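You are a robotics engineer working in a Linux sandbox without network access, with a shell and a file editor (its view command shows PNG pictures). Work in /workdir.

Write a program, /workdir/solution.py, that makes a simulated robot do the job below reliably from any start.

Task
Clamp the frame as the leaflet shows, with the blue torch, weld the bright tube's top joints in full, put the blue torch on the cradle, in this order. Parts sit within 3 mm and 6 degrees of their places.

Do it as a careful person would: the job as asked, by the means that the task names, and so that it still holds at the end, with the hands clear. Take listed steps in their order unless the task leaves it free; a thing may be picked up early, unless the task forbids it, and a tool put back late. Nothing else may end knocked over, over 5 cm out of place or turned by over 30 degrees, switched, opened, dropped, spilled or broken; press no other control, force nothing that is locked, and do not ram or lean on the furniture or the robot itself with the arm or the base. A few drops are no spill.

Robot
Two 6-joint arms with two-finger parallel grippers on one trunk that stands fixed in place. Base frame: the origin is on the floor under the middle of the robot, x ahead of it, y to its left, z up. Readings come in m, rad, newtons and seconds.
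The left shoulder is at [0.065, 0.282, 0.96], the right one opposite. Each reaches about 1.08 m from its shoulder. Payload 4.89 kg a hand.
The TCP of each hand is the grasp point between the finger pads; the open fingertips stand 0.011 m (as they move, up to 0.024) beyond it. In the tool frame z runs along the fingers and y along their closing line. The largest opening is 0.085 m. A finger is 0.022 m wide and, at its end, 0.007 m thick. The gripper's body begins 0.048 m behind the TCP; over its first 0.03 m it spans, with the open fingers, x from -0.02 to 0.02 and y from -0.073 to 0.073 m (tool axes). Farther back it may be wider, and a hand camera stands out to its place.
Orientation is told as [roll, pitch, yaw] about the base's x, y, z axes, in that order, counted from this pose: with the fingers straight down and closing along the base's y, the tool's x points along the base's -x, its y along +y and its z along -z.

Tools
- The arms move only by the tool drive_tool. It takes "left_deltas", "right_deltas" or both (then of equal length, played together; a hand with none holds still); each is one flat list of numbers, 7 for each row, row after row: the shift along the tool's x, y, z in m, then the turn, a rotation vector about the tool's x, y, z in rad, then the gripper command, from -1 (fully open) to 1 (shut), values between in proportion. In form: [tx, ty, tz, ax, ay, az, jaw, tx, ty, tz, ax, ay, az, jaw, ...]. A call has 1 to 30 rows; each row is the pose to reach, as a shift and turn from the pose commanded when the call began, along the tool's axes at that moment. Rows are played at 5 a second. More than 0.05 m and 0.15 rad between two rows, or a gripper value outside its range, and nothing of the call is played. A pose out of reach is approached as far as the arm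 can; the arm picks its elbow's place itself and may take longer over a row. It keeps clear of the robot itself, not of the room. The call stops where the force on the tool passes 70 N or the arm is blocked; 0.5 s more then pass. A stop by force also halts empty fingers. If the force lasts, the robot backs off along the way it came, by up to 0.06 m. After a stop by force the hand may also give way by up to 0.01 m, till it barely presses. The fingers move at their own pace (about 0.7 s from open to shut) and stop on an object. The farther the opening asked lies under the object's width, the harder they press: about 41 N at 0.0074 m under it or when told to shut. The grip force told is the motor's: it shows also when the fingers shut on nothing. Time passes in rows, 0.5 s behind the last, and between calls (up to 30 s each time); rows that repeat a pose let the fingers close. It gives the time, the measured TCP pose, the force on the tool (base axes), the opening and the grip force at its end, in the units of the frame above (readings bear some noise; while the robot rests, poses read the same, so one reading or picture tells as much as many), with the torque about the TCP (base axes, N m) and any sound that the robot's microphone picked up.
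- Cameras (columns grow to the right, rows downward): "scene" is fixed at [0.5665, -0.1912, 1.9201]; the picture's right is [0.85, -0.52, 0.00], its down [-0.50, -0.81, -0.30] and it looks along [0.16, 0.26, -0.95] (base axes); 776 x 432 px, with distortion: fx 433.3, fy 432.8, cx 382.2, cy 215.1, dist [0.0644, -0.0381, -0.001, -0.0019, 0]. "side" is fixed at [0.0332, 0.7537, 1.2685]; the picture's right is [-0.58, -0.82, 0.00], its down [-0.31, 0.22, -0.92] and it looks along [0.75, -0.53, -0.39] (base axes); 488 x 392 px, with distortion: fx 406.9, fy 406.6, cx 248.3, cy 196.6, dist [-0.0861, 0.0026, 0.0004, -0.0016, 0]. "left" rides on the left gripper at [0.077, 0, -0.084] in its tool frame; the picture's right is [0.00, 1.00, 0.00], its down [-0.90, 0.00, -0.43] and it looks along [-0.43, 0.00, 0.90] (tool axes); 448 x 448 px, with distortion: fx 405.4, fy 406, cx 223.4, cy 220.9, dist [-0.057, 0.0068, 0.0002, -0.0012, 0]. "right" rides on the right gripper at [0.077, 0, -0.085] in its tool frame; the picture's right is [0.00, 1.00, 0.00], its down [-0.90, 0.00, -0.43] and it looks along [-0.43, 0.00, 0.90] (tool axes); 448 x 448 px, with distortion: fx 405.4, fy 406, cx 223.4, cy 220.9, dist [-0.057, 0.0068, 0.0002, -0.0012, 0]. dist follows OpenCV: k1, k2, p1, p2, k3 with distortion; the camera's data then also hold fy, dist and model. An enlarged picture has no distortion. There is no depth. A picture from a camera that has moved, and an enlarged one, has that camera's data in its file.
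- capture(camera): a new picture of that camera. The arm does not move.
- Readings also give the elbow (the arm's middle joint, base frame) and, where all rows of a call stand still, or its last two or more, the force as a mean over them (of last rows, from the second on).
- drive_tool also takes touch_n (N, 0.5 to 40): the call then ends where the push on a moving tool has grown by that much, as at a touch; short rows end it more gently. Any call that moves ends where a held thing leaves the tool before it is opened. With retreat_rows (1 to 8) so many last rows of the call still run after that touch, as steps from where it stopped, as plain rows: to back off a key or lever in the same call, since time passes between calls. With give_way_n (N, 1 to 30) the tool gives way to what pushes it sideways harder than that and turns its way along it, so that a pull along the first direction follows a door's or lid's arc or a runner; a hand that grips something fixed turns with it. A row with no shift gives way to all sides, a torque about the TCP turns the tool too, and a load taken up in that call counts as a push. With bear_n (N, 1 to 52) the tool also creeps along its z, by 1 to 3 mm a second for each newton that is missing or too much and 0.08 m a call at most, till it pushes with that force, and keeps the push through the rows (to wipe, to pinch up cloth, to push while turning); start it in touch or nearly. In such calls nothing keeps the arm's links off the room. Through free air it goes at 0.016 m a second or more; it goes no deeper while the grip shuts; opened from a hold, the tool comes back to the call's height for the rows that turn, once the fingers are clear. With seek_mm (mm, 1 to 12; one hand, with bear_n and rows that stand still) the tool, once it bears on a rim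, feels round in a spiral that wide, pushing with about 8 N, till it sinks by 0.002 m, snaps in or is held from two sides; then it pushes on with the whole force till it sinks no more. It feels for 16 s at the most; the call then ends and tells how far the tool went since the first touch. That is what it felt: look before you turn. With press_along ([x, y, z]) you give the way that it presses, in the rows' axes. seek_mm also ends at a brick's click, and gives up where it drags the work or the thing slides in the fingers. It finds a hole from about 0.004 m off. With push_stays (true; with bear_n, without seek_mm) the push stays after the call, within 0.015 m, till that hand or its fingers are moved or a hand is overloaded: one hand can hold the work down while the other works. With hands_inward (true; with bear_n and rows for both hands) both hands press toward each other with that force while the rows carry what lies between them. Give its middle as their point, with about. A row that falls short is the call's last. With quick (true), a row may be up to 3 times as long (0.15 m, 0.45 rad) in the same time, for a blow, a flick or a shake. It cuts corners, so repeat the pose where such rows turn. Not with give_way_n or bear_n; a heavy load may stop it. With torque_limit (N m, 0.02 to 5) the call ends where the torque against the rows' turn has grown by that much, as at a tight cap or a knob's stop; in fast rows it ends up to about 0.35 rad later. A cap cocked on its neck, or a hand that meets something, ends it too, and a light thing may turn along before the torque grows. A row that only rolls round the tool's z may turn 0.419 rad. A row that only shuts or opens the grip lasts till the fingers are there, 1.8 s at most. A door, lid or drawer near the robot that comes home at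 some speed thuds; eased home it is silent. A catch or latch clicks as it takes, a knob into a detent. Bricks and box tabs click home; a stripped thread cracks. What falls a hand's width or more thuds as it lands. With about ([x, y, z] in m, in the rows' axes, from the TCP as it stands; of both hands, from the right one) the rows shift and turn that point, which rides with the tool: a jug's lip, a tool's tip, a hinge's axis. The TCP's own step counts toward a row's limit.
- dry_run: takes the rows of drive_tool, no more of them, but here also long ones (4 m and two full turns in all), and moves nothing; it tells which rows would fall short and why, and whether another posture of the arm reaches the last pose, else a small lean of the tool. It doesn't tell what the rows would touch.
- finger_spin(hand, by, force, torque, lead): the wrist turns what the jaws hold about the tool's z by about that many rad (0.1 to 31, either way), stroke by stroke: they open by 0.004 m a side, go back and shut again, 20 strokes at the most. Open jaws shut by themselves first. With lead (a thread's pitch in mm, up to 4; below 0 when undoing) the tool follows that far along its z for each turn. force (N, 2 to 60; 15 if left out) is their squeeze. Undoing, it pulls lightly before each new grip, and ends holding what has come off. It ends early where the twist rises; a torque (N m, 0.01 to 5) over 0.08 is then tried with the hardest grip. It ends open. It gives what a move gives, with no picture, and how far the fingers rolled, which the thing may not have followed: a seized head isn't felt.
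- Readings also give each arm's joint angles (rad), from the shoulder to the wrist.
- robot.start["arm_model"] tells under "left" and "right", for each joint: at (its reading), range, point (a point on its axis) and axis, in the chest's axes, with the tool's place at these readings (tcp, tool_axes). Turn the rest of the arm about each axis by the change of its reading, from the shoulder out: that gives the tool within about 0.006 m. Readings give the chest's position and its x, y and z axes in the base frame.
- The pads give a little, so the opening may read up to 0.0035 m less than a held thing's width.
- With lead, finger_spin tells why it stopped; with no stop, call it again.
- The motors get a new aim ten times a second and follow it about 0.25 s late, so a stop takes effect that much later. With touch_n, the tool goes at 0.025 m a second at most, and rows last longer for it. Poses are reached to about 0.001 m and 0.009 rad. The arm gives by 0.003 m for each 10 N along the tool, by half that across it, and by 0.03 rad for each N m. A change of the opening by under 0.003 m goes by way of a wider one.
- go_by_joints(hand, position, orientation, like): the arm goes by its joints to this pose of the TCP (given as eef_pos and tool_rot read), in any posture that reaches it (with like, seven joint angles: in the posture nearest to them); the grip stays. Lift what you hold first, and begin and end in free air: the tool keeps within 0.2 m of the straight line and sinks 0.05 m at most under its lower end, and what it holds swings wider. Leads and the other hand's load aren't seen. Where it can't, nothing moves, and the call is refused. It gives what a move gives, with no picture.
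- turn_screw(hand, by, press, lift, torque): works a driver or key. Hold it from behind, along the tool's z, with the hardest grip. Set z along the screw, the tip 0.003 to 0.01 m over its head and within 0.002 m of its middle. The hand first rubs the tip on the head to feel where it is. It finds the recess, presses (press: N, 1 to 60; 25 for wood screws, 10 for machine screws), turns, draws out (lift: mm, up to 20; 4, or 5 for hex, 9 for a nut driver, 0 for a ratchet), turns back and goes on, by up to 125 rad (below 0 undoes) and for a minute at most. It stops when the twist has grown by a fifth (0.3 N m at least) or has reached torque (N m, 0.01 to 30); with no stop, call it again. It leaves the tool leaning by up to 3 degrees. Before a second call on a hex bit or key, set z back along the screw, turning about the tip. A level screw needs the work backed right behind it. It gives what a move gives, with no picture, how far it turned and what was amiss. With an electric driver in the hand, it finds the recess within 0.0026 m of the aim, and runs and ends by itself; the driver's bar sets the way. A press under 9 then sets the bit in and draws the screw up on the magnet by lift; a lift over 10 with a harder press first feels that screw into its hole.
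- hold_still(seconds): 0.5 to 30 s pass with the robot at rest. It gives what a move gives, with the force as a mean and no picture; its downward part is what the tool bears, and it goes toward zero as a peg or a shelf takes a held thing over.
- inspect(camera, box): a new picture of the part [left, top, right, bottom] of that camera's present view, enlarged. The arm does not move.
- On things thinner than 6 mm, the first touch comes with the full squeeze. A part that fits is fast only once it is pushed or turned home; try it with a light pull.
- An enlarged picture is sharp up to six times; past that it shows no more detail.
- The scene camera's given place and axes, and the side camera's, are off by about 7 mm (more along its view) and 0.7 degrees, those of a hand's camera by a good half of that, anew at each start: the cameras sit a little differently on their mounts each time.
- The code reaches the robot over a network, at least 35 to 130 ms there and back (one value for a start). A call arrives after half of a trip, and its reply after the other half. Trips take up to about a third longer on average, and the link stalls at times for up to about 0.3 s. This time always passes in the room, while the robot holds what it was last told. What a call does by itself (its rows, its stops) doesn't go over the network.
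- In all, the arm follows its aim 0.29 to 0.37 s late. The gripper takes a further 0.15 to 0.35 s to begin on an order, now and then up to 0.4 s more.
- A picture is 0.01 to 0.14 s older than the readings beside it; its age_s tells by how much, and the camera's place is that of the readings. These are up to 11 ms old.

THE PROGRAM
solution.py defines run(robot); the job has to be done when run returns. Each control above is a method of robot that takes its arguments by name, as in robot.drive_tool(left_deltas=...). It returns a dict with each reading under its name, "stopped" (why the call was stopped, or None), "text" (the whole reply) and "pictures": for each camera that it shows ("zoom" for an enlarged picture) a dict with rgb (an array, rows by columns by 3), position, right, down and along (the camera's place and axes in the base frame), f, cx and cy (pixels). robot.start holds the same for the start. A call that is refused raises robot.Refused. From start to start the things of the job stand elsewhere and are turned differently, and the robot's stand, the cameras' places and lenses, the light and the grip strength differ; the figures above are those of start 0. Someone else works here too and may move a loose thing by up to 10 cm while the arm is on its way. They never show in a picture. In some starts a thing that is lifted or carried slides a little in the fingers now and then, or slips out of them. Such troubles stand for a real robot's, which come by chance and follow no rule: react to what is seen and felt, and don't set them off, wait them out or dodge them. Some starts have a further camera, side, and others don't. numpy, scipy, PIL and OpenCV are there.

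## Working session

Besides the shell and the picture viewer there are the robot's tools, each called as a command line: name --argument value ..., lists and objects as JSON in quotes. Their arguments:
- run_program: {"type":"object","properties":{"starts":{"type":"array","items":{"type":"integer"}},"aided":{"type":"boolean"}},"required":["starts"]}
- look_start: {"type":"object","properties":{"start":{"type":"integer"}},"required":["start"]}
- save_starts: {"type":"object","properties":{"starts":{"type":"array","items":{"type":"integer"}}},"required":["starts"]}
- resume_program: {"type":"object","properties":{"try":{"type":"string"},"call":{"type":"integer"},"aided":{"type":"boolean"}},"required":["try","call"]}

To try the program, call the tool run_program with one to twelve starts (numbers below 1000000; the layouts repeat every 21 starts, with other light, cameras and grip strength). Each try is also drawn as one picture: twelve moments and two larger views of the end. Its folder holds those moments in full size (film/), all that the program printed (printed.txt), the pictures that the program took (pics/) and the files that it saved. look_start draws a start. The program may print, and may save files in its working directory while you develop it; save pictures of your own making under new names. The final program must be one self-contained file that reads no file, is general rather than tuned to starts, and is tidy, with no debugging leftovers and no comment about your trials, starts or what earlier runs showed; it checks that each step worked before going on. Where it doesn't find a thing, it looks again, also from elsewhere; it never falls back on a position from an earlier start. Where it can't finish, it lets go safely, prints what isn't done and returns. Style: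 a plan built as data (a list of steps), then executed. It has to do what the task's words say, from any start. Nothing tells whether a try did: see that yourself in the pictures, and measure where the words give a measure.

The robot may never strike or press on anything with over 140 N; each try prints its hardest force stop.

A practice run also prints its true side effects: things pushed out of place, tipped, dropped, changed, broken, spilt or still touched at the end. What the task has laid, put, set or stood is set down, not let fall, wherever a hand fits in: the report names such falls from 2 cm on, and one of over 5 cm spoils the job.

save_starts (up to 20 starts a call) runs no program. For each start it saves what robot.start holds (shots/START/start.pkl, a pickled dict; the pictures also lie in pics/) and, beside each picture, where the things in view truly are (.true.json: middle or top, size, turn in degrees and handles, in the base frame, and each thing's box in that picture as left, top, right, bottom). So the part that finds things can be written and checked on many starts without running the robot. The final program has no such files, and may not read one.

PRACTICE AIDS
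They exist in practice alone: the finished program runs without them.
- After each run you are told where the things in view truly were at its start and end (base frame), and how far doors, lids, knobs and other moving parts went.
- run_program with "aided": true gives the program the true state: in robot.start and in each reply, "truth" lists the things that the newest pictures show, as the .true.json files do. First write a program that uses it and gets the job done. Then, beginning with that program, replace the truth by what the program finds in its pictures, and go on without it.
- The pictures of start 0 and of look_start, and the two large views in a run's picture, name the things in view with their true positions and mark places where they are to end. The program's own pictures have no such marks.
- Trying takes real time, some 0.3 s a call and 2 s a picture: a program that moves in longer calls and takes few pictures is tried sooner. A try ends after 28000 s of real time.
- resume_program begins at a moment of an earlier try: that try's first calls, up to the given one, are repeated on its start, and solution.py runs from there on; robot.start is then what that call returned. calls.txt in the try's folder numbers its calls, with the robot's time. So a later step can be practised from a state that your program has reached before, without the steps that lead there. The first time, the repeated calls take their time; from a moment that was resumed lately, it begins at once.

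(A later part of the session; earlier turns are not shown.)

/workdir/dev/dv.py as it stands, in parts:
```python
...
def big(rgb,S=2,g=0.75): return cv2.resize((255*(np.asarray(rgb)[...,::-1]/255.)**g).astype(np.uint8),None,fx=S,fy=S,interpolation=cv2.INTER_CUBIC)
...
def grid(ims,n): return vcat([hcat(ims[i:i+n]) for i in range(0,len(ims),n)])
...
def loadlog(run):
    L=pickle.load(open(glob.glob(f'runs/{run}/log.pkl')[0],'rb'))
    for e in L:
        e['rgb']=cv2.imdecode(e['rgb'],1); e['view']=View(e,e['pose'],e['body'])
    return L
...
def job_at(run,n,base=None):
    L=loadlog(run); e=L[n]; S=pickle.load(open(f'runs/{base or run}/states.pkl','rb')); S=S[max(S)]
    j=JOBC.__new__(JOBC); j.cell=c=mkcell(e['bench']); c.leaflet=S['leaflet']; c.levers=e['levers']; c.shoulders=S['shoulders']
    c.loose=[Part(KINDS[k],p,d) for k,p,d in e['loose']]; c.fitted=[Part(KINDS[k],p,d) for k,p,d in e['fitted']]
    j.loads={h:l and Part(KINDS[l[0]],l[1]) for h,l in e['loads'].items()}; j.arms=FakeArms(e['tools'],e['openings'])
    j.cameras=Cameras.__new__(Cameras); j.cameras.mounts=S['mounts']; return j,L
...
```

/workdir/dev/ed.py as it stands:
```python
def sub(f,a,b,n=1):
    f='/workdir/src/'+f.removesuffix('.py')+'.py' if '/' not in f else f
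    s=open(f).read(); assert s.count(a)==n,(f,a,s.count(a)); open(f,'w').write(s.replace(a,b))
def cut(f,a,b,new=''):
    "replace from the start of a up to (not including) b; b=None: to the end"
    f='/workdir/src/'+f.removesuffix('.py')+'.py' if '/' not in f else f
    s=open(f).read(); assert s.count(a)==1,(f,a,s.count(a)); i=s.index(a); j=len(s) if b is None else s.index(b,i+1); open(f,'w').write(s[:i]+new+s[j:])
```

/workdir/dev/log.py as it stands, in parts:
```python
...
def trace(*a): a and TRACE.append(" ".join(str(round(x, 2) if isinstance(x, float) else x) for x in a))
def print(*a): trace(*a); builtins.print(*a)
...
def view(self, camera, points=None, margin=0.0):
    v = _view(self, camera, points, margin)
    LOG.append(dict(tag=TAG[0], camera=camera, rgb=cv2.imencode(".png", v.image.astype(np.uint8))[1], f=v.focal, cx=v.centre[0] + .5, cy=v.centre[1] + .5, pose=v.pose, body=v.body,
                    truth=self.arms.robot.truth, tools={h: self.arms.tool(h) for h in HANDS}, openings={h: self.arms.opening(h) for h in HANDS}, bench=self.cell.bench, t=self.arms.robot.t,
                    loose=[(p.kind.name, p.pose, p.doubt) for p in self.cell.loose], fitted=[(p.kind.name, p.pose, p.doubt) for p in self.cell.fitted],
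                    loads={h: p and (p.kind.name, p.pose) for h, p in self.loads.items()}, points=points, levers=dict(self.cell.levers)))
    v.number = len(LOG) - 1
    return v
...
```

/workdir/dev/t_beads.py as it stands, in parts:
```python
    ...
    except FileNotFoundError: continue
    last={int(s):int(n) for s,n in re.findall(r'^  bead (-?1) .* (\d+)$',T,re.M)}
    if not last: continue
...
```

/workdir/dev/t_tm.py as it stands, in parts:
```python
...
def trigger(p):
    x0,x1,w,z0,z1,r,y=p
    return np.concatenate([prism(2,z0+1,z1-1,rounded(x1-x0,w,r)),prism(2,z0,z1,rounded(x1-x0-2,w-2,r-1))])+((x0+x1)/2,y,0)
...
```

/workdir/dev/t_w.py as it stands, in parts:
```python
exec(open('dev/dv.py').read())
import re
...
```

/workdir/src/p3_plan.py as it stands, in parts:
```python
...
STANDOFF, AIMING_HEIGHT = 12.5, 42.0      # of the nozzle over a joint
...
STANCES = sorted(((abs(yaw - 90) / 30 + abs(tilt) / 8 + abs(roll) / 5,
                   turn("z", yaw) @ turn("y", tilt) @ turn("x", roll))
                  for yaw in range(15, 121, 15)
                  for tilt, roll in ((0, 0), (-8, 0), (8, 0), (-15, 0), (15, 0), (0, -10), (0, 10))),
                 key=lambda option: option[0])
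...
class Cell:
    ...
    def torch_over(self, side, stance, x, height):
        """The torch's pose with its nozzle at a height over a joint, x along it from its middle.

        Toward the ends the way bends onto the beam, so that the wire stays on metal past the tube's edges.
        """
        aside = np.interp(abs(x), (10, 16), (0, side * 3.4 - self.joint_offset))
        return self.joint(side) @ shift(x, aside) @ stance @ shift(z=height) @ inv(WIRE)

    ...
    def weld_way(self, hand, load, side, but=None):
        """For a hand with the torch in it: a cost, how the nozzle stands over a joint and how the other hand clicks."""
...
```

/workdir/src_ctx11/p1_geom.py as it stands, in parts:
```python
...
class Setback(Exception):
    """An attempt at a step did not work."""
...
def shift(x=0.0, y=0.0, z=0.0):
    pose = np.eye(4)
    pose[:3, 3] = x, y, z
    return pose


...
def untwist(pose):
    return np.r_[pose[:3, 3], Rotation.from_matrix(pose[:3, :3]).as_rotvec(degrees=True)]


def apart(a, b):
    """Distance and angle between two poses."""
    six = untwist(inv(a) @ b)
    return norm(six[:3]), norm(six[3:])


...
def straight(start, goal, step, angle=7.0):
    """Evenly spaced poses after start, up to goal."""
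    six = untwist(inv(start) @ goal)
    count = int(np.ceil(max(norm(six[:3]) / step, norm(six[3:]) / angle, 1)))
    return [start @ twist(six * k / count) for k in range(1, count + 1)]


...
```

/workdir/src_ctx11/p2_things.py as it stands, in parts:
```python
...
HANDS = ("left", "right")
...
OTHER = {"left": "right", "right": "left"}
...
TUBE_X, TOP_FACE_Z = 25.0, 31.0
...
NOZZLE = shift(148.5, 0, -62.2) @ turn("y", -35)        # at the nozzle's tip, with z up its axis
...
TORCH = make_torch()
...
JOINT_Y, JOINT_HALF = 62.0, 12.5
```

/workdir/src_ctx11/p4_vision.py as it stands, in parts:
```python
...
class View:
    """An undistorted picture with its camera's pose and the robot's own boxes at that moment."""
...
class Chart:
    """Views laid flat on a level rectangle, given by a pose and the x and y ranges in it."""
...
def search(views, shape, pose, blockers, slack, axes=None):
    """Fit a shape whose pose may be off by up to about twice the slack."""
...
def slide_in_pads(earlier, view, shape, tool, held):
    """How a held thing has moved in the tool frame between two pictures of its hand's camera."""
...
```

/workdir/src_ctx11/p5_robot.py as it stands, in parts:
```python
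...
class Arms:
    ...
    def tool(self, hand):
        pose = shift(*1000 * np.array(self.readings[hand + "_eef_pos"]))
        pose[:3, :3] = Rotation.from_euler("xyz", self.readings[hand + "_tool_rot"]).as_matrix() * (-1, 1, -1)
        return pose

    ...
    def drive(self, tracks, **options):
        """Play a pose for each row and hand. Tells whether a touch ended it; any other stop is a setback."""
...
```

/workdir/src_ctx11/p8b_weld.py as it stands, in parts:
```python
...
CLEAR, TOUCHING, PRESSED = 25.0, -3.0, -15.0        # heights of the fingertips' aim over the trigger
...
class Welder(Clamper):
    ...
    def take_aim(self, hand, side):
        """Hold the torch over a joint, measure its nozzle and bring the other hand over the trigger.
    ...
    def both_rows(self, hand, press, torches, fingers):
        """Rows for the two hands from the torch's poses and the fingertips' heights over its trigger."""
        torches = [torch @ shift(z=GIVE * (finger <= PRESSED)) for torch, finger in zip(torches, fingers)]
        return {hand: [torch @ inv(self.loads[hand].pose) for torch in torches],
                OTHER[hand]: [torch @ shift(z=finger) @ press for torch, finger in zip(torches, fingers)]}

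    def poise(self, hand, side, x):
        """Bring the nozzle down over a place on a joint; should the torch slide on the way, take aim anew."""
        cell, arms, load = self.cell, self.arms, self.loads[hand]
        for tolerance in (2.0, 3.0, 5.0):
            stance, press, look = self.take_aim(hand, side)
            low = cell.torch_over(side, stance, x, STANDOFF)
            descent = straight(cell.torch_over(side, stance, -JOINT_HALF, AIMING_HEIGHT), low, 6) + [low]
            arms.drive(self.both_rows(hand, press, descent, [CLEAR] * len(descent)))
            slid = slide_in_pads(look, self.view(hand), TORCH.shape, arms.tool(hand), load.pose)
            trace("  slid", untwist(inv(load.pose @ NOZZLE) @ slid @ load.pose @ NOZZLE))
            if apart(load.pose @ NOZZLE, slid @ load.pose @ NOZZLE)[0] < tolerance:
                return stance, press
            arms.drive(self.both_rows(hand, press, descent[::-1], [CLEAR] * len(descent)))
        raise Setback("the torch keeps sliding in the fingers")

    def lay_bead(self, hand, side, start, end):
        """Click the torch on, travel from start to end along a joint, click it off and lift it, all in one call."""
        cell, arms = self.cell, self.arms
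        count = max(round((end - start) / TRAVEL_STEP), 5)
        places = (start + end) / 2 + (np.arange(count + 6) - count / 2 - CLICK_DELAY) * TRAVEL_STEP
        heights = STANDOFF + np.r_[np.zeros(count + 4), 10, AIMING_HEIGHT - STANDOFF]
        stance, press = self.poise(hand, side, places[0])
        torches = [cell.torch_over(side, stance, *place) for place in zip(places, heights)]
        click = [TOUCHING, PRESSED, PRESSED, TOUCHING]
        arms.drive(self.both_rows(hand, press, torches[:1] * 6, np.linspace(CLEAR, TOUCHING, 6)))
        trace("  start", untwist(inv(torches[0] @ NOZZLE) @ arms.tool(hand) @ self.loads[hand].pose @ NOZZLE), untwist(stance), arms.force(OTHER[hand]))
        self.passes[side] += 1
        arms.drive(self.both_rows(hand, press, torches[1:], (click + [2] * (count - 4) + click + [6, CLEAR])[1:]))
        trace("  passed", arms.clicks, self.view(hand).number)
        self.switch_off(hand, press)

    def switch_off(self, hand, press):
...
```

View /workdir/m1.png

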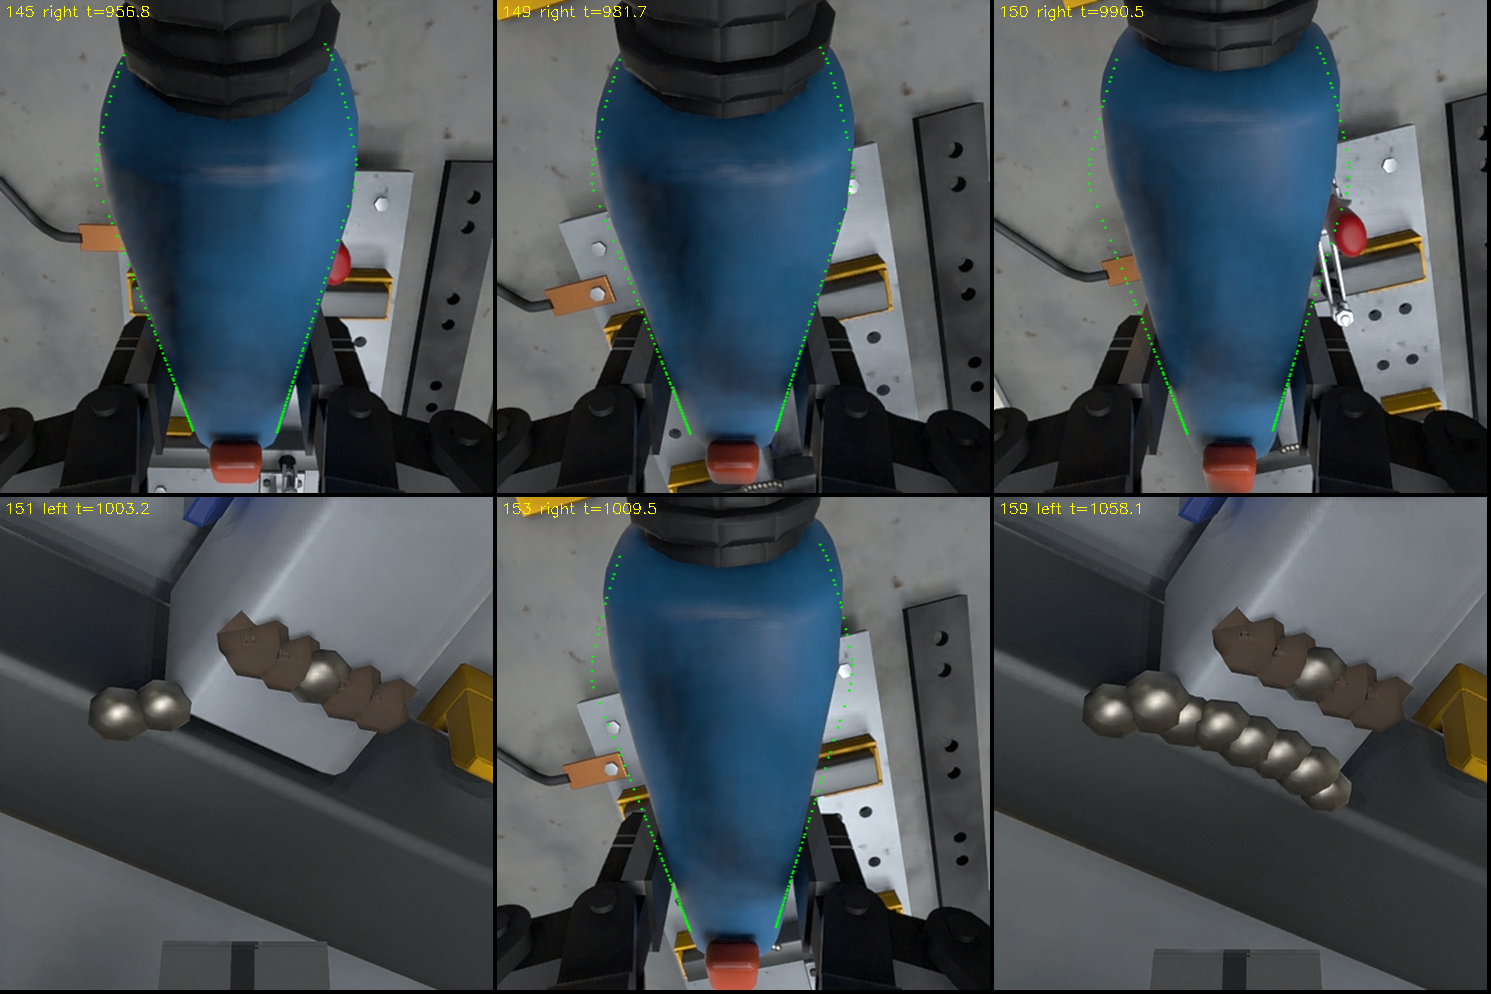

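```bash
cd /workdir && cat > dev/t_slides.py <<'E'
import glob,re,numpy as np
for d in sorted(glob.glob('runs/0[234]*_start*'),key=lambda d:(d.split('_')[0],int(d.split('start')[1]))):
    if d[5:8] not in ('026','032','037','038','040'): continue
    try: T=open(d+'/trace.txt').read()
    except: continue
    if 'take the torch' not in T: continue
    pre,post=T.split('take the torch',1)
    def ev(t,lim=2.0):
        out=[];step=''
        for l in t.split('\n'):
            m=re.match(r'== (\d+)',l)
            if m: step=m[1]
            if l.startswith(('  load ','  slid ')):
                v=np.array(re.search(r'\[([^\]]*)\]',l)[1].split(),float)
                if np.abs(v[3:]).max()>lim or (l.startswith('  load') and np.abs(v[:3]).max()>2.5): out.append(f"{step}:{l.split()[0]}{v.round(1).tolist()}")
        return out
    print(d[5:], 'left',pre.count('left the tool'), 'pre',len(ev(pre,3.5)), ev(post))
E
python3 dev/t_slides.py; grep -n "def slide_in_pads" -A28 src/p4_vision.py; grep -n "def measure_load" -A30 src/*.py
```

```text
259:def slide_in_pads(earlier, view, shape, tool, held):
260-    """How a held thing has moved in the tool frame between two pictures of its hand's camera."""
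261-    then = copy.copy(view)
262-    then.image = earlier.image
263-    middles, outward, after, strengths, lengths, tinted = match_edges(view, shape, tool @ held, (), 3)
264-    _, _, before, earlier_strengths, _, _ = match_edges(then, shape, tool @ held, (), 3)
265-    levers = np.c_[outward @ tool[:3, :3], np.radians(cross(middles - tool[:3, 3], outward) @ tool[:3, :3])]
266-    trust, moved = lengths / 6 * tinted * np.minimum(strengths, earlier_strengths) ** 2, np.zeros(6)
267-    for noise in (0.5, 0.3, 0.2, 0.1, 0.1, 0.1):
268-        misses = ((after - before - levers @ moved) / noise) ** 2
269-        weights = trust / (1 + misses) / (1 + misses / 16) / noise ** 2
270-        normal = levers.T * weights @ levers + np.diag(np.power((1, 0.3, 1, 0.3, 3, 0.3), -2.0))
271-        moved = np.linalg.solve(normal, levers.T @ (weights * (after - before)))
272-    return twist(moved)
273-
274-
275-# Nests are found by their colour and outline.
276-
277-def yellowest(chart, masked):
278-    """The middle of the chart's fullest yellow patch of a nest's size, and how much of it is yellow."""
279-    yellow = (tint(chart.image, YELLOW) > VIVID) & (chart.image[..., 1] > 35) & chart.free(masked)
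280-    _, share, _, cell = cv2.minMaxLoc(blur(yellow.astype(np.float32), 13 / chart.pitch))
281-    return chart.point(cell), share
282-
283-
284-class NestMap:
285-    """A view's surroundings of a point at one cell a mm: 1 where yellow, -1 where not, 0 where unknown."""
286-    HALF = 64
287-
src/p8_fit.py:114:    def measure_load(self, hand, helped):
src/p8_fit.py-115-        """See how a part sits in the fingers, with the other hand's camera too if it is to be helped."""
src/p8_fit.py-116-        load = self.loads[hand]
src/p8_fit.py-117-        for slack in IN_THE_PADS:
src/p8_fit.py-118-            held = Part(load.kind, self.arms.tool(hand) @ load.pose)
src/p8_fit.py-119-            views = [self.view(hand, held.corners(), 15)]
src/p8_fit.py-120-            if helped and self.vantage(OTHER[hand], held.corners(), load.kind.ranges, views):
src/p8_fit.py-121-                views.append(self.view(OTHER[hand], held.corners(), 35))
src/p8_fit.py-122-            tool = self.arms.tool(hand)
src/p8_fit.py-123-            near, far = (method(views, load.kind.shape, held.pose, self.blockers(), slack, tool)
src/p8_fit.py-124-                         for method in (fit, search))
src/p8_fit.py-125-            found = far if far.support > near.support + (0.03 if views[1:] else 0.12) else near
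src/p8_fit.py-126-            trace("  load", len(views), round(found.support, 2), round(found.length), untwist(inv(tool) @ found.pose @ inv(load.pose)), found.spread)
src/p8_fit.py-127-            if found.support > 0.42:
src/p8_fit.py-128-                load.pose = inv(tool) @ found.pose
src/p8_fit.py-129-                if load.kind is TORCH:      # flat pads hold it midway between them and square to their closing line
src/p8_fit.py-130-                    load.pose = frame(*(load.pose[:3, column] * (1, 0, 1) for column in (3, 2, 0)))
src/p8_fit.py-131-                return
src/p8_fit.py-132-        raise Setback(f"the {load.kind.name} is not seen in the fingers")
src/p8_fit.py-133-
src/p8_fit.py-134-    def hover(self, hand, target):
src/p8_fit.py-135-        """Hold the load over a target; tells whether that can be done as it sits in the fingers."""
src/p8_fit.py-136-        tool = target @ inv(self.loads[hand].pose)
src/p8_fit.py-137-        way = self.cell.place_way(hand, tool, self.riding(hand), self.obstacles(hand), 0.0)
src/p8_fit.py-138-        if way is None:
src/p8_fit.py-139-            return self.park(OTHER[hand]) and self.hover(hand, target)
src/p8_fit.py-140-        if np.any(np.greater(apart(self.arms.aims[hand], way[-1]), (14, 12))):
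src/p8_fit.py-141-            if not self.try_travel(hand, way[0]):
src/p8_fit.py-142-                return False
src/p8_fit.py-143-            way = way[1:]
src/p8_fit.py-144-        if way:Traceback (most recent call last):
  File "/workdir/dev/t_slides.py", line 17, in <module>
    print(d[5:], 'left',pre.count('left the tool'), 'pre',len(ev(pre,3.5)), ev(post))
                                                                            ~~^^^^^^
  File "/workdir/dev/t_slides.py", line 14, in ev
    v=np.array(re.search(r'\[([^\]]*)\]',l)[1].split(),float)
               ~~~~~~~~~~~~~~~~~~~~~~~~~~~~^^^
TypeError: 'NoneType' object is not subscriptable
```

```bash
cd /workdir && sed -i "s/if l.startswith(('  load ','  slid ')):/if l.startswith(('  load ','  slid ')) and '[' in l:/" dev/t_slides.py && python3 dev/t_slides.py
```

```text
026_start11 left 0 pre 1 ['13:load[1.8, 0.4, 3.3, 0.8, -4.5, -0.8]']
026_start12 left 0 pre 1 []
026_start13 left 0 pre 0 []
026_start14 left 0 pre 0 []Traceback (most recent call last):
  File "/workdir/dev/t_slides.py", line 17, in <module>
    print(d[5:], 'left',pre.count('left the tool'), 'pre',len(ev(pre,3.5)), ev(post))
                                                              ~~^^^^^^^^^
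  File "/workdir/dev/t_slides.py", line 15, in ev
    if np.abs(v[3:]).max()>lim or (l.startswith('  load') and np.abs(v[:3]).max()>2.5): out.append(f"{step}:{l.split()[0]}{v.round(1).tolist()}")
       ~~~~~~~~~~~~~~~~~^^
    return umr_maximum(a, axis, None, out, keepdims, initial, where)
ValueError: zero-size array to reduction operation maximum which has no identity
```

```bash
cd /workdir && sed -i "s/if np.abs(v\[3:\]).max()>lim/if len(v)<6: continue\n                if np.abs(v[3:]).max()>lim/" dev/t_slides.py && python3 dev/t_slides.py; sed -n 1,116p src/p5_robot.py
```

```text
026_start11 left 0 pre 1 ['13:load[1.8, 0.4, 3.3, 0.8, -4.5, -0.8]']
026_start12 left 0 pre 1 []
026_start13 left 0 pre 0 []
026_start14 left 0 pre 0 []
026_start15 left 0 pre 0 ['12:load[2.6, 0.8, 2.8, 0.4, -0.2, -0.5]']
026_start16 left 0 pre 0 []
026_start17 left 0 pre 0 []
026_start18 left 0 pre 1 ['12:load[-3.8, 0.1, 0.8, 0.5, 0.2, -0.3]']
032_start63 left 0 pre 0 ['13:load[2.8, -0.2, -1.3, 0.1, 0.7, -0.7]']
032_start64 left 0 pre 0 []
032_start65 left 0 pre 0 ['13:load[2.3, 0.1, 3.6, -0.8, -0.8, -0.2]']
032_start66 left 0 pre 0 []
032_start67 left 0 pre 3 []
032_start68 left 0 pre 0 []
032_start69 left 0 pre 1 ['13:load[-0.2, -0.4, 1.4, -0.1, 3.7, -0.2]']
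032_start70 left 0 pre 0 []
032_start71 left 0 pre 2 ['13:load[-1.0, -0.6, 0.1, -0.6, 2.5, 0.0]', '14:load[-2.0, 0.2, 1.6, -0.5, 4.6, -0.2]', '15:load[-2.0, -0.0, 3.8, -0.1, -0.0, 0.4]']
032_start73 left 4 pre 2 ['14:load[-2.2, -0.1, 1.1, 0.0, 5.2, -0.0]']
032_start82 left 0 pre 0 []
032_start83 left 8 pre 4 []
037_start71 left 2 pre 1 []
037_start72 left 0 pre 0 []
037_start74 left 2 pre 0 ['14:load[2.4, 0.5, 1.1, 0.2, -3.9, -0.2]', '14:slid[8.1, -0.2, 4.3, -0.0, -3.2, -0.0]', '14:load[2.8, -0.0, 3.0, 0.6, -4.1, -0.1]']
037_start75 left 0 pre 0 []
037_start76 left 0 pre 0 []
037_start77 left 2 pre 0 ['15:load[-1.4, 0.0, 1.5, 0.1, 2.2, 0.4]']
037_start78 left 0 pre 1 ['13:slid[7.4, -0.3, 4.4, -0.0, -2.9, -0.1]', '13:load[1.5, 0.3, 0.9, 0.4, -3.5, -0.2]', '13:slid[8.7, -0.2, 4.5, -0.0, -3.2, -0.1]', '13:load[1.1, -0.2, 2.2, 0.2, -4.4, -0.1]', '14:load[1.1, 0.4, 6.5, 0.8, -4.6, -0.3]']
037_start79 left 0 pre 0 []
037_start80 left 2 pre 1 []
037_start81 left 2 pre 1 ['13:load[-1.9, 1.1, 0.5, 1.1, 2.4, -0.2]']
037_start84 left 0 pre 2 []
037_start85 left 0 pre 0 []
038_start86 left 0 pre 3 ['13:load[-2.3, 0.5, 2.3, 1.2, 2.1, -0.1]', '15:load[-0.6, -0.2, 0.9, -0.6, 2.1, 0.9]']
038_start87 left 0 pre 0 ['15:load[3.0, 0.7, 2.5, 0.2, -2.4, 0.1]']
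038_start88 left 2 pre 4 []
038_start89 left 0 pre 1 []
038_start90 left 0 pre 0 []
038_start91 left 0 pre 0 []
038_start92 left 0 pre 0 []
038_start93 left 0 pre 0 []
038_start94 left 0 pre 2 []
038_start95 left 6 pre 4 ['14:load[1.4, 0.4, 1.0, 0.6, -3.5, -0.2]']
038_start96 left 0 pre 2 ['15:load[0.8, 0.3, 3.3, 0.1, 1.1, -0.1]']
038_start97 left 0 pre 0 []
040_start98 left 0 pre 0 []
040_start99 left 0 pre 4 []
040_start100 left 0 pre 0 []
040_start101 left 0 pre 0 []
040_start102 left 0 pre 0 []
040_start103 left 0 pre 0 []
040_start104 left 2 pre 2 ['14:load[1.5, 1.3, 0.9, 0.5, -4.9, -0.8]']
040_start105 left 0 pre 1 ['15:load[-5.0, 0.5, 7.4, 0.3, 3.4, 0.5]']
040_start106 left 0 pre 0 []
040_start107 left 0 pre 0 []
040_start108 left 2 pre 1 []
040_start109 left 0 pre 0 []


# ------------------------------------------------------------------------------------------- robot

ROWS = 30      # the most that a call takes


class Arms:
    """The robot's arms, in mm and degrees.

    Rows count from the pose last commanded. A loaded tool hangs a little off that pose, and this sag is made up for;
    so a hand's aim, where the tool is meant to be, is the commanded pose with the sag.
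    """

    def __init__(self, robot):
        self.robot, self.readings = robot, robot.start
        self.asked = dict.fromkeys(HANDS, FULL_OPENING)
        self.paces = dict.fromkeys(HANDS, 0.0)      # the length of the latest rows that moved
        self.clicks = 0
        self._anchor()

    def _anchor(self):
        """At the start, and after any stop, both hands are commanded to where they are."""
        self.aims = {hand: self.tool(hand) for hand in HANDS}
        self.sags = {hand: np.eye(4) for hand in HANDS}

    def tool(self, hand):
        pose = shift(*1000 * np.array(self.readings[hand + "_eef_pos"]))
        pose[:3, :3] = Rotation.from_euler("xyz", self.readings[hand + "_tool_rot"]).as_matrix() * (-1, 1, -1)
        return pose

    def shoulder(self, hand):
        return 1000 * np.add(self.readings["chest position"], self.robot.start["arm_model"][hand]["point"][0])

    def force(self, hand):
        return np.array(self.readings[hand + "_ft_force"])

    def opening(self, hand):
        return 1000 * self.readings[hand + "_opening"]

    def drive(self, tracks, **options):
        """Play a pose for each row and hand. Tells whether a touch ended it; any other stop is a setback."""
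        while any(tracks.values()):
            count = min(self._rows_for_a_call(hand, track) for hand, track in tracks.items())
            rows = {hand + "_deltas": [float(value) for pose in track[:count] for value in self._row(hand, pose)]
                    for hand, track in tracks.items()}
            self.readings = self.robot.drive_tool(**rows, **options)
            self.clicks += (self.readings.get("heard") or "").count("click")
            stop = self.readings["stopped"] or ("out of reach" in self.readings["text"] and "out of reach")
            if stop:
                self._anchor()
                if "as much as was asked" in stop:
                    return True
                raise Setback(stop)
            for hand, track in tracks.items():
                self._follow(hand, track[:count])
            tracks = {hand: track[count:] for hand, track in tracks.items()}
        return False

    def _rows_for_a_call(self, hand, track):
        """Rows give their turn from the call's start, so a call stays under half a turn."""
        return len(list(itertools.takewhile(lambda pose: apart(self.aims[hand], pose)[1] < 165, track[:ROWS])))

    def _row(self, hand, pose):
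        six = untwist(self.sags[hand] @ inv(self.aims[hand]) @ pose @ inv(self.sags[hand]))
        return *six[:3] / 1000, *np.radians(six[3:]), 1 - 2 * self.asked[hand] / FULL_OPENING

    def _follow(self, hand, track):
        """Note a hand's new aim. What a free tool is off it counts as sag; less so after a fast, scattering move."""
        aim, force = track[-1], self.force(hand)
        steps = [step for a, b in zip([self.aims[hand], *track], track) if (step := norm(untwist(inv(a) @ b))) > 0.05]
        for step in steps:
            self.paces[hand] = (self.paces[hand] + step) / 2
        telling = bool(steps) and norm(force[:2]) < 2.5 and force[2] < 2
        shares = telling * np.repeat([0.5 / (1 + (self.paces[hand] / 8) ** 2), 0.6], 3)
        trace(*(("   off aim", hand, untwist(inv(aim) @ self.tool(hand)), untwist(self.sags[hand]), self.force(hand), round(self.paces[hand], 1), self.readings["t"]) if steps and apart(aim, self.tool(hand))[0] > 1.8 + self.paces[hand] / 10 else ()))
        more = twist(shares * untwist(inv(aim) @ self.tool(hand)))
        self.aims[hand], self.sags[hand] = aim @ more, self.sags[hand] @ more

    def glide(self, hand, stops, step=15.0, **options):
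        """Go through poses in straight lines, pausing at each."""
        legs = [straight(a, b, step, step / 3) for a, b in zip([self.aims[hand], *stops], stops)]
        return self.drive({hand: [pose for leg in legs for pose in leg + leg[-1:]]}, **options)

    def grip(self, hand, opening):
        self.asked[hand] = float(np.clip(opening, 0, FULL_OPENING))
        self.drive({hand: [self.aims[hand]] * 3})


class Cameras:
    """The hands' cameras and the one overhead, with their mounts as far as they are calibrated."""

    def __init__(self, robot, arms):
        self.robot, self.arms = robot, arms
        self.lenses = {name: robot.start["pictures"][name] for name in (*HANDS, "scene")}
        given = {name: frame(1000 * np.array(lens["position"]), lens["along"], lens["right"])
                 for name, lens in self.lenses.items()}
        self.mounts = {name: inv(self.carrier(name)) @ pose for name, pose in given.items()}

    def carrier(self, name):
        return self.arms.tool(name) if name in HANDS else np.eye(4)

    def view(self, name, body, points=None, margin=0.0):
        """A new picture, enlarged so that it just holds the points with a margin round them."""
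        lens, pose = self.lenses[name], self.carrier(name) @ self.mounts[name]
        size = np.array(np.shape(lens["rgb"])[1::-1])
        middle, half = size / 2, size / 2
        if points is not None:
            local = apply(inv(pose), points)
            depths = np.maximum(local[:, 2:], 20)
            pixels = lens["f"] * local[:, :2] / depths + (lens["cx"], lens["cy"])
            wanted = np.ptp(pixels, axis=0) / 2 + margin * lens["f"] / depths.mean()
            half = size * np.clip((wanted / size).max(), 1 / 12, 0.5)
            middle = np.clip((pixels.min(0) + pixels.max(0)) / 2, half, size - half)
        window = np.r_[middle - half, middle + half].round().astype(int).tolist()
        return View(self.robot.inspect(camera=name, box=window)["pictures"]["zoom"], pose, body)
```

```bash
cd /workdir && cat > dev/t_st.py <<'E'
exec(open('dev/dv.py').read())
import re
ims=[]
for d in sorted(glob.glob('runs/03[278]_start*')+glob.glob('runs/040_start*')):
    try: T=open(d+'/trace.txt').read()
    except: continue
    st=re.findall(r'^  start \[([^\]]*)\] \[([^\]]*)\] \[([^\]]*)\]',T,re.M); bd=re.findall(r'^  bead (-?1) .* (\d+)$',T,re.M); ps=re.findall(r'^  passed \d+ (\d+)',T,re.M)
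    tr=re.findall(r'torch transfer .*',T)
    if len(st)!=len(bd): print(d,'?'); continue
    L=None
    for s,(side,n),p in zip(st,bd,ps):
        v=np.array(s[1].split(),float)[3:].round()
        if int(side)==-1:
            L=L or pickle.load(open(d+'/log.pkl','rb'))
            e=L[int(p)]; h=[k for k in HANDS if e['loads'][k]][0]; torch=e['tools'][h]@e['loads'][h][1]
            pr=inv(torch)@e['tools'][OTHER[h]]
            print(d[5:],side,v,'press dir',pr[:3,2].round(2).tolist(),'pos',pr[:3,3].round().tolist(),'load',untwist(inv(e['loads'][h][1])).round().tolist(),s[2])
            if abs(v[0])+abs(v[1])>1:
                e=L[int(n)]; e['rgb']=cv2.imdecode(e['rgb'],1); vw=View(e,e['pose'],e['body'])
                ch=Chart([vw],e['bench']@shift(TUBE_X,-JOINT_Y,TOP_FACE_Z+.5),(-24,24),(-12,12),0.125); im=big(ch.image,1,.8)
                cv2.line(im,(0,96),(30,96),(0,0,255)); cv2.line(im,(354,96),(384,96),(0,0,255))
                cv2.putText(im,f"{d[5:]} {v}",(4,186),0,.45,(0,255,255),1); ims.append(im)
cv2.imwrite('m1.png',grid(ims,4))
E
timeout 500 python3 dev/t_st.py
```

```text
runs/032_start63 ?
runs/032_start64 ?
runs/032_start65 ?
runs/032_start66 ?
runs/032_start67 ?
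runs/032_start68 ?
runs/032_start69 ?
runs/032_start70 ?
runs/032_start71 ?
runs/032_start73 ?
runs/032_start82 ?
runs/032_start83 ?
037_start71 -1 [ 0.  0. 75.] press dir [-0.22, -0.6, -0.77] pos [29.0, 9.0, 77.0] load [-26.0, -0.0, 9.0, -170.0, 0.0, -60.0] 1.9 1.5 0.9
037_start72 -1 [ 0.  0. 60.] press dir [-0.33, -0.43, -0.84] pos [29.0, 6.0, 75.0] load [-27.0, 0.0, 10.0, 169.0, -1.0, 61.0] 0.4 0.7 1. 
037_start74 -1 [ 0.  0. 75.] press dir [-0.4, -0.23, -0.89] pos [31.0, -0.0, 78.0] load [-27.0, -0.0, 10.0, 0.0, 151.0, -0.0]  0.7  0.8 -0.8
037_start74 -1 [ 0.  0. 75.] press dir [-0.4, -0.23, -0.89] pos [31.0, -0.0, 79.0] load [-27.0, -0.0, 9.0, 0.0, 150.0, -0.0] 0.  1.5 1. 
037_start74 -1 [ 0.  0. 75.] press dir [-0.4, -0.22, -0.89] pos [32.0, 2.0, 78.0] load [-27.0, -0.0, 10.0, 0.0, 151.0, -0.0] 0.9 0.7 1.2
037_start74 -1 [ 12. -12.  89.] press dir [-0.53, -0.44, -0.72] pos [37.0, 6.0, 78.0] load [-25.0, -0.0, 14.0, -0.0, 158.0, -0.0] 0.2 1.5 2.5
037_start75 -1 [ 0.  0. 75.] press dir [-0.39, -0.23, -0.89] pos [32.0, 1.0, 79.0] load [-25.0, -0.0, 9.0, 0.0, 150.0, 0.0] 0.2 1.4 0.2
037_start76 -1 [ 0.  0. 75.] press dir [-0.4, -0.22, -0.89] pos [29.0, 4.0, 77.0] load [-25.0, 1.0, 10.0, 0.0, 150.0, -1.0] -0.1  1.  -0.2
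037_start77 -1 [ 0.  0. 60.] press dir [-0.32, -0.44, -0.84] pos [29.0, 8.0, 77.0] load [-26.0, 0.0, 9.0, 169.0, -1.0, 61.0]  0.7 -0.1  0.6
037_start78 -1 [ 12. -12.  89.] press dir [-0.34, -0.35, -0.87] pos [30.0, -0.0, 78.0] load [-25.0, -0.0, 13.0, -0.0, 158.0, -0.0] 0.6 0.7 0.8
037_start78 -1 [ 12. -12.  89.] press dir [-0.54, -0.43, -0.72] pos [37.0, 6.0, 75.0] load [-26.0, -1.0, 19.0, -0.0, 162.0, 0.0] 1.4 2.1 1.8
037_start79 -1 [ 0.  0. 75.] press dir [-0.4, -0.23, -0.89] pos [34.0, 1.0, 77.0] load [-15.0, -1.0, 10.0, -0.0, 150.0, 1.0] 1.7 1.9 1.1
037_start80 -1 [ 0.  0. 75.] press dir [-0.41, -0.22, -0.89] pos [35.0, 0.0, 78.0] load [-26.0, -0.0, 9.0, 0.0, 150.0, 0.0] -0.1  0.6 -0.7
037_start81 -1 [ 0.  0. 30.] press dir [-0.07, -0.75, -0.66] pos [29.0, 14.0, 74.0] load [-26.0, -1.0, 10.0, 170.0, -1.0, 58.0] 0.2 0.2 1.7
037_start84 -1 [ 0.  0. 60.] press dir [-0.33, -0.44, -0.83] pos [30.0, 7.0, 78.0] load [-27.0, 0.0, 10.0, 169.0, -1.0, 60.0] -0.5  0.  -0.1
037_start85 -1 [ 0.  0. 75.] press dir [-0.41, -0.23, -0.88] pos [33.0, -1.0, 79.0] load [-27.0, 0.0, 9.0, -169.0, 0.0, -61.0] 0.  0.3 1.4
038_start86 -1 [ 0.  0. 60.] press dir [-0.07, -0.75, -0.66] pos [25.0, 13.0, 77.0] load [-27.0, 0.0, 12.0, 169.0, -1.0, 58.0] 0.1 0.3 0.2
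038_start87 -1 [ 0.  0. 75.] press dir [-0.4, -0.22, -0.89] pos [32.0, 1.0, 79.0] load [-26.0, 0.0, 10.0, 0.0, 150.0, 0.0] 0.1 2.1 0.9
038_start88 -1 [ 0.  0. 75.] press dir [-0.4, -0.23, -0.89] pos [30.0, 4.0, 77.0] load [-14.0, 0.0, 9.0, -0.0, 151.0, -0.0] -0.1  0.7  1.6
038_start89 -1 [ 0.  0. 75.] press dir [-0.4, -0.22, -0.89] pos [33.0, 2.0, 78.0] load [-27.0, -1.0, 8.0, -169.0, -0.0, -61.0] 1.1 1.  0.4
038_start90 -1 [ 0.  0. 60.] press dir [-0.33, -0.42, -0.84] pos [32.0, 8.0, 77.0] load [-27.0, -1.0, 9.0, -169.0, 0.0, -61.0] -0.3  0.2  1.3
038_start91 -1 [ 0.  0. 75.] press dir [-0.4, -0.22, -0.89] pos [32.0, 1.0, 78.0] load [-26.0, -1.0, 9.0, -0.0, 150.0, 0.0] 0.7 0.7 1.8
038_start92 -1 [ 0.  0. 75.] press dir [-0.4, -0.22, -0.89] pos [35.0, -0.0, 78.0] load [-27.0, -1.0, 9.0, -169.0, -0.0, -61.0] 1.  0.4 1.8
038_start93 -1 [ 0.  0. 60.] press dir [-0.33, -0.44, -0.84] pos [31.0, 9.0, 78.0] load [-27.0, -0.0, 10.0, -169.0, 1.0, -60.0] 0.1 1.3 0.9
038_start94 -1 [ 0.  0. 60.] press dir [-0.32, -0.43, -0.84] pos [30.0, 8.0, 78.0] load [-27.0, 0.0, 10.0, -169.0, 1.0, -61.0] 0.2 0.6 0.9
038_start95 -1 [ 6. -6. 90.] press dir [-0.55, 0.0, -0.84] pos [38.0, 3.0, 73.0] load [-26.0, -0.0, 12.0, 0.0, 153.0, 1.0] -0.8 -0.2  0. 
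038_start96 -1 [ 0.  0. 75.] press dir [-0.4, -0.22, -0.89] pos [35.0, 1.0, 74.0] load [-26.0, 0.0, 9.0, 0.0, 150.0, -0.0] -0.3  1.4  0.9
038_start97 -1 [ 0.  0. 75.] press dir [-0.4, -0.22, -0.89] pos [32.0, 1.0, 77.0] load [-26.0, -0.0, 10.0, -0.0, 150.0, -0.0] -0.4  2.2  1.3
040_start100 -1 [ 0.  0. 75.] press dir [-0.4, -0.22, -0.89] pos [30.0, 5.0, 77.0] load [-15.0, -1.0, 9.0, 0.0, 151.0, 0.0] 0.5 0.7 0.8
040_start101 -1 [ 6. -6. 90.] press dir [-0.55, 0.0, -0.84] pos [39.0, -1.0, 76.0] load [-16.0, 0.0, 12.0, 0.0, 151.0, -0.0] -0.4  0.  -0.1
040_start102 -1 [-9. -7. 75.] press dir [-0.39, -0.13, -0.91] pos [32.0, 0.0, 79.0] load [-15.0, 0.0, 10.0, 0.0, 152.0, -1.0] 0.1 1.5 0.2
040_start103 -1 [ 0.  0. 75.] press dir [-0.4, -0.23, -0.89] pos [33.0, 1.0, 79.0] load [-14.0, -0.0, 9.0, -1.0, 150.0, -1.0] 2.2 1.3 2.1
040_start104 -1 [ 0.  0. 75.] press dir [-0.41, -0.22, -0.89] pos [32.0, 2.0, 79.0] load [-15.0, 0.0, 9.0, -1.0, 151.0, -0.0] 0.  0.4 1.3
040_start104 -1 [ 0.  0. 75.] press dir [-0.4, -0.22, -0.89] pos [30.0, 2.0, 80.0] load [-15.0, -1.0, 10.0, 0.0, 156.0, 1.0] -0.8  1.5  1.4
040_start105 -1 [ 0.  0. 60.] press dir [-0.33, -0.43, -0.84] pos [30.0, 7.0, 79.0] load [-27.0, 0.0, 10.0, 169.0, -0.0, 61.0]  0.2 -0.4  1.3
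040_start106 -1 [ 0.  0. 75.] press dir [-0.4, -0.22, -0.89] pos [33.0, -0.0, 77.0] load [-27.0, -1.0, 10.0, -169.0, 0.0, -60.0] 0.6 0.2 2.2
040_start107 -1 [ 0.  0. 60.] press dir [-0.06, -0.74, -0.67] pos [28.0, 11.0, 77.0] load [-28.0, -0.0, 10.0, 169.0, -1.0, 61.0] 0.4 0.4 1.7
040_start108 -1 [ 6. -6. 90.] press dir [-0.55, -0.0, -0.84] pos [39.0, -2.0, 76.0] load [-15.0, -0.0, 10.0, 0.0, 151.0, 0.0] 0.4 0.4 0.7
040_start109 -1 [ 0.  0. 75.] press dir [-0.4, -0.22, -0.89] pos [30.0, 1.0, 79.0] load [-15.0, -1.0, 10.0, -0.0, 151.0, 0.0] 0.9 0.1 0.8
040_start98 -1 [ 0.  0. 60.] press dir [-0.32, -0.43, -0.84] pos [29.0, 9.0, 79.0] load [-27.0, -0.0, 9.0, -169.0, 0.0, -61.0]  0.1  0.  -0.2
040_start99 -1 [ 6. -6. 90.] press dir [-0.55, -0.0, -0.84] pos [40.0, -2.0, 74.0] load [-16.0, -1.0, 10.0, -0.0, 150.0, 0.0]  1.  -0.3  0.1
```

View /workdir/m1.png

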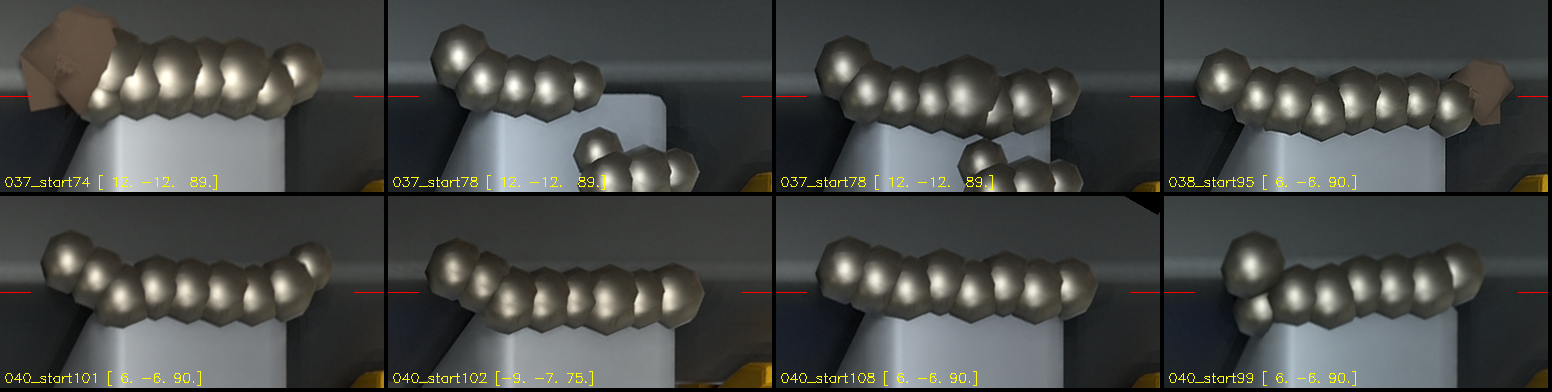

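```bash
cd /workdir && sed -n 458,476p src/p3_plan.py && cat > dev/t_st2.py <<'E'
exec(open('dev/dv.py').read())
import re
ALL=list(STANCES)
for run in sys.argv[1:]:
    T=open(f'runs/{run}/trace.txt').read(); ps=re.findall(r'^  passed \d+ (\d+)',T,re.M)
    for side,p in zip((1,-1),ps):
        j,L=job_at(run,int(p)-1); h=[k for k in HANDS if j.loads[k]][0]; out=[]
        for ex,st in ALL:
            STANCES[:]=[(ex,st)]
            c=j.cell.weld_way(h,j.loads[h].pose,side)[0]
            if np.isfinite(c): out.append((round(float(c),2),Rotation.from_matrix(st[:3,:3]).as_euler('ZYX',degrees=True).round().astype(int).tolist()))
        print(run,side,sorted(out)[:6])
E
timeout 550 python3 dev/t_st2.py 038_start95 040_start99 040_start101 040_start108 040_start102 040_start104
```

```text
        return tools, np.where(free, costs, np.inf)

    def weld_way(self, hand, load, side, but=None):
        """For a hand with the torch in it: a cost, how the nozzle stands over a joint and how the other hand clicks."""
        boxes, obstacles = np.concatenate([hand_boxes(TORCH.widths[0]), load @ TORCH.boxes]), self.obstacles(but)
        best = (np.inf, None, None)
        for extra, stance in STANCES:
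            torches = np.array([self.torch_over(side, stance, x, height)
                                for x in (-18, 18) for height in (STANDOFF, AIMING_HEIGHT)])
            tools = torches @ inv(load)
            if extra - 2 < best[0] and self.room(hand, tools, boxes, obstacles, 10).min() > 5:
                holder = np.concatenate([tools[0] @ boxes[:HAND_BOXES], self.posture(hand, tools[0]).boxes()])
                presses, costs = self.presses(OTHER[hand], torches[:1], np.concatenate([obstacles, holder]))
                reached = self.posture(OTHER[hand], torches[:, None] @ presses).possible(10).all(0)
                costs += np.where(reached, extra, np.inf)
                best = min(best, (costs.min(), stance, presses[costs.argmin()]), key=lambda option: option[0])
        return best

    def torch_transfer(self, torch):
038_start95 1 [(0.33, [90, 0, -10]), (0.55, [60, -8, 0]), (0.73, [75, -15, 0]), (0.78, [75, 0, -10]), (1.3, [60, -15, 0]), (1.33, [45, -8, 0])]
038_start95 -1 [(-0.5, [90, -8, 0]), (-0.45, [60, 0, 0]), (0.28, [90, -15, 0]), (0.29, [45, 0, 0]), (0.77, [105, 0, -10]), (0.87, [75, 0, -10])]
040_start99 1 [(0.45, [90, 0, -10]), (0.69, [60, -8, 0]), (0.83, [75, -15, 0]), (1.09, [75, 0, -10]), (1.36, [45, -8, 0]), (1.41, [60, -15, 0])]
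040_start99 -1 [(-0.5, [90, -8, 0]), (-0.41, [60, 0, 0]), (0.28, [90, -15, 0]), (0.33, [45, 0, 0]), (0.77, [105, 0, -10]), (0.87, [75, 0, -10])]
040_start101 1 [(0.62, [90, 0, -10]), (0.76, [60, -8, 0]), (0.83, [75, -15, 0]), (1.09, [75, 0, -10]), (1.36, [45, -8, 0]), (1.41, [60, -15, 0])]
040_start101 -1 [(-0.5, [90, -8, 0]), (-0.41, [60, 0, 0]), (0.28, [90, -15, 0]), (0.35, [45, 0, 0]), (0.77, [105, 0, -10]), (0.87, [75, 0, -10])]
040_start108 1 [(0.62, [90, 0, -10]), (0.76, [60, -8, 0]), (0.83, [75, -15, 0]), (1.09, [75, 0, -10]), (1.4, [45, -8, 0]), (1.41, [60, -15, 0])]
040_start108 -1 [(-0.5, [90, -8, 0]), (-0.41, [60, 0, 0]), (0.28, [90, -15, 0]), (0.35, [45, 0, 0]), (0.77, [105, 0, -10]), (0.87, [75, 0, -10])]
040_start102 1 [(2.34, [45, -15, 0]), (3.24, [30, -15, 0])]
040_start102 -1 [(0.89, [75, 0, -10]), (2.69, [30, -8, 0])]
040_start104 1 [(0.15, [75, -8, 0]), (0.28, [90, -15, 0]), (0.58, [90, 0, -10]), (0.78, [60, -8, 0]), (0.78, [105, 0, -10]), (0.81, [75, -15, 0])]
040_start104 -1 [(-1.07, [75, 0, 0]), (-0.42, [60, 0, 0]), (-0.35, [90, -8, 0]), (0.27, [90, -15, 0]), (0.31, [45, 0, 0]), (0.77, [105, 0, -10])]
```

```bash
cd /workdir && python3 - <<'E'
exec(open('dev/ed.py').read())
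sub('p3_plan','''        for extra, stance in STANCES:
            torches''','''        for extra, stance in STANCES:
            extra += 7 * max(side * stance[1, 2], 0)        # a wire that points away from the beam may miss it
            torches''')
cut('p8b_weld','    def poise(self','    def lay_bead(self','''    def poise(self, hand, side, x):
        """Bring the nozzle down over a place on a joint and then the fingertips onto the trigger.

        Should the torch slide in the fingers on the way, aim is taken anew.
        """
        cell, arms, load = self.cell, self.arms, self.loads[hand]
        for tolerance in (2.0, 3.0, 5.0):
            stance, press, look = self.take_aim(hand, side)
            low = cell.torch_over(side, stance, x, STANDOFF)
            descent = straight(cell.torch_over(side, stance, -JOINT_HALF, AIMING_HEIGHT), low, 6) + [low]
            for torches, fingers in ((descent, [CLEAR] * len(descent)), ([low] * 6, np.linspace(CLEAR, TOUCHING, 6))):
                arms.drive(self.both_rows(hand, press, torches, fingers))
                earlier, look = look, self.view(hand)
                slid = slide_in_pads(earlier, look, TORCH.shape, arms.tool(hand), load.pose)
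                trace("  slid", untwist(inv(load.pose @ NOZZLE) @ slid @ load.pose @ NOZZLE), look.number)
                if apart(load.pose @ NOZZLE, slid @ load.pose @ NOZZLE)[0] > tolerance:
                    break
            else:
                return stance, press
            arms.drive(self.both_rows(hand, press, descent[::-1], [CLEAR] * len(descent)))
            self.switch_off(hand, press)
        raise Setback("the torch keeps sliding in the fingers")

''')
sub('p8b_weld','''        arms.drive(self.both_rows(hand, press, torches[:1] * 6, np.linspace(CLEAR, TOUCHING, 6)))
''','')
E
grep -n "def lay_bead" -A16 src/p8b_weld.py; ./build.sh dev/log.py dev/main.py; timeout 300 python3 dev/t_st2.py 040_start99; awk 'length>120' src/*.py | grep -v 'trace('
```

```text
149:    def lay_bead(self, hand, side, start, end):
150-        """Click the torch on, travel from start to end along a joint, click it off and lift it, all in one call."""
151-        cell, arms = self.cell, self.arms
152-        count = max(round((end - start) / TRAVEL_STEP), 5)
153-        places = (start + end) / 2 + (np.arange(count + 6) - count / 2 - CLICK_DELAY) * TRAVEL_STEP
154-        heights = STANDOFF + np.r_[np.zeros(count + 4), 10, AIMING_HEIGHT - STANDOFF]
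155-        stance, press = self.poise(hand, side, places[0])
156-        torches = [cell.torch_over(side, stance, *place) for place in zip(places, heights)]
157-        click = [TOUCHING, PRESSED, PRESSED, TOUCHING]
158-        trace("  start", untwist(inv(torches[0] @ NOZZLE) @ arms.tool(hand) @ self.loads[hand].pose @ NOZZLE), untwist(stance), arms.force(OTHER[hand]))
159-        self.passes[side] += 1
160-        arms.drive(self.both_rows(hand, press, torches[1:], (click + [2] * (count - 4) + click + [6, CLEAR])[1:]))
161-        trace("  passed", arms.clicks, self.view(hand).number)
162-        self.switch_off(hand, press)
163-
164-    def switch_off(self, hand, press):
165-        for depth in (PRESSED, PRESSED - 4, PRESSED - 8):
040_start99 1 [(0.45, [90, 0, -10]), (0.69, [60, -8, 0]), (0.83, [75, -15, 0]), (1.36, [45, -8, 0]), (1.4, [75, 0, -10]), (1.41, [60, -15, 0])]
040_start99 -1 [(-0.41, [60, 0, 0]), (0.33, [45, 0, 0]), (0.47, [90, -8, 0]), (0.87, [75, 0, -10]), (1.09, [105, 0, -10]), (1.7, [60, 0, -10])]
```

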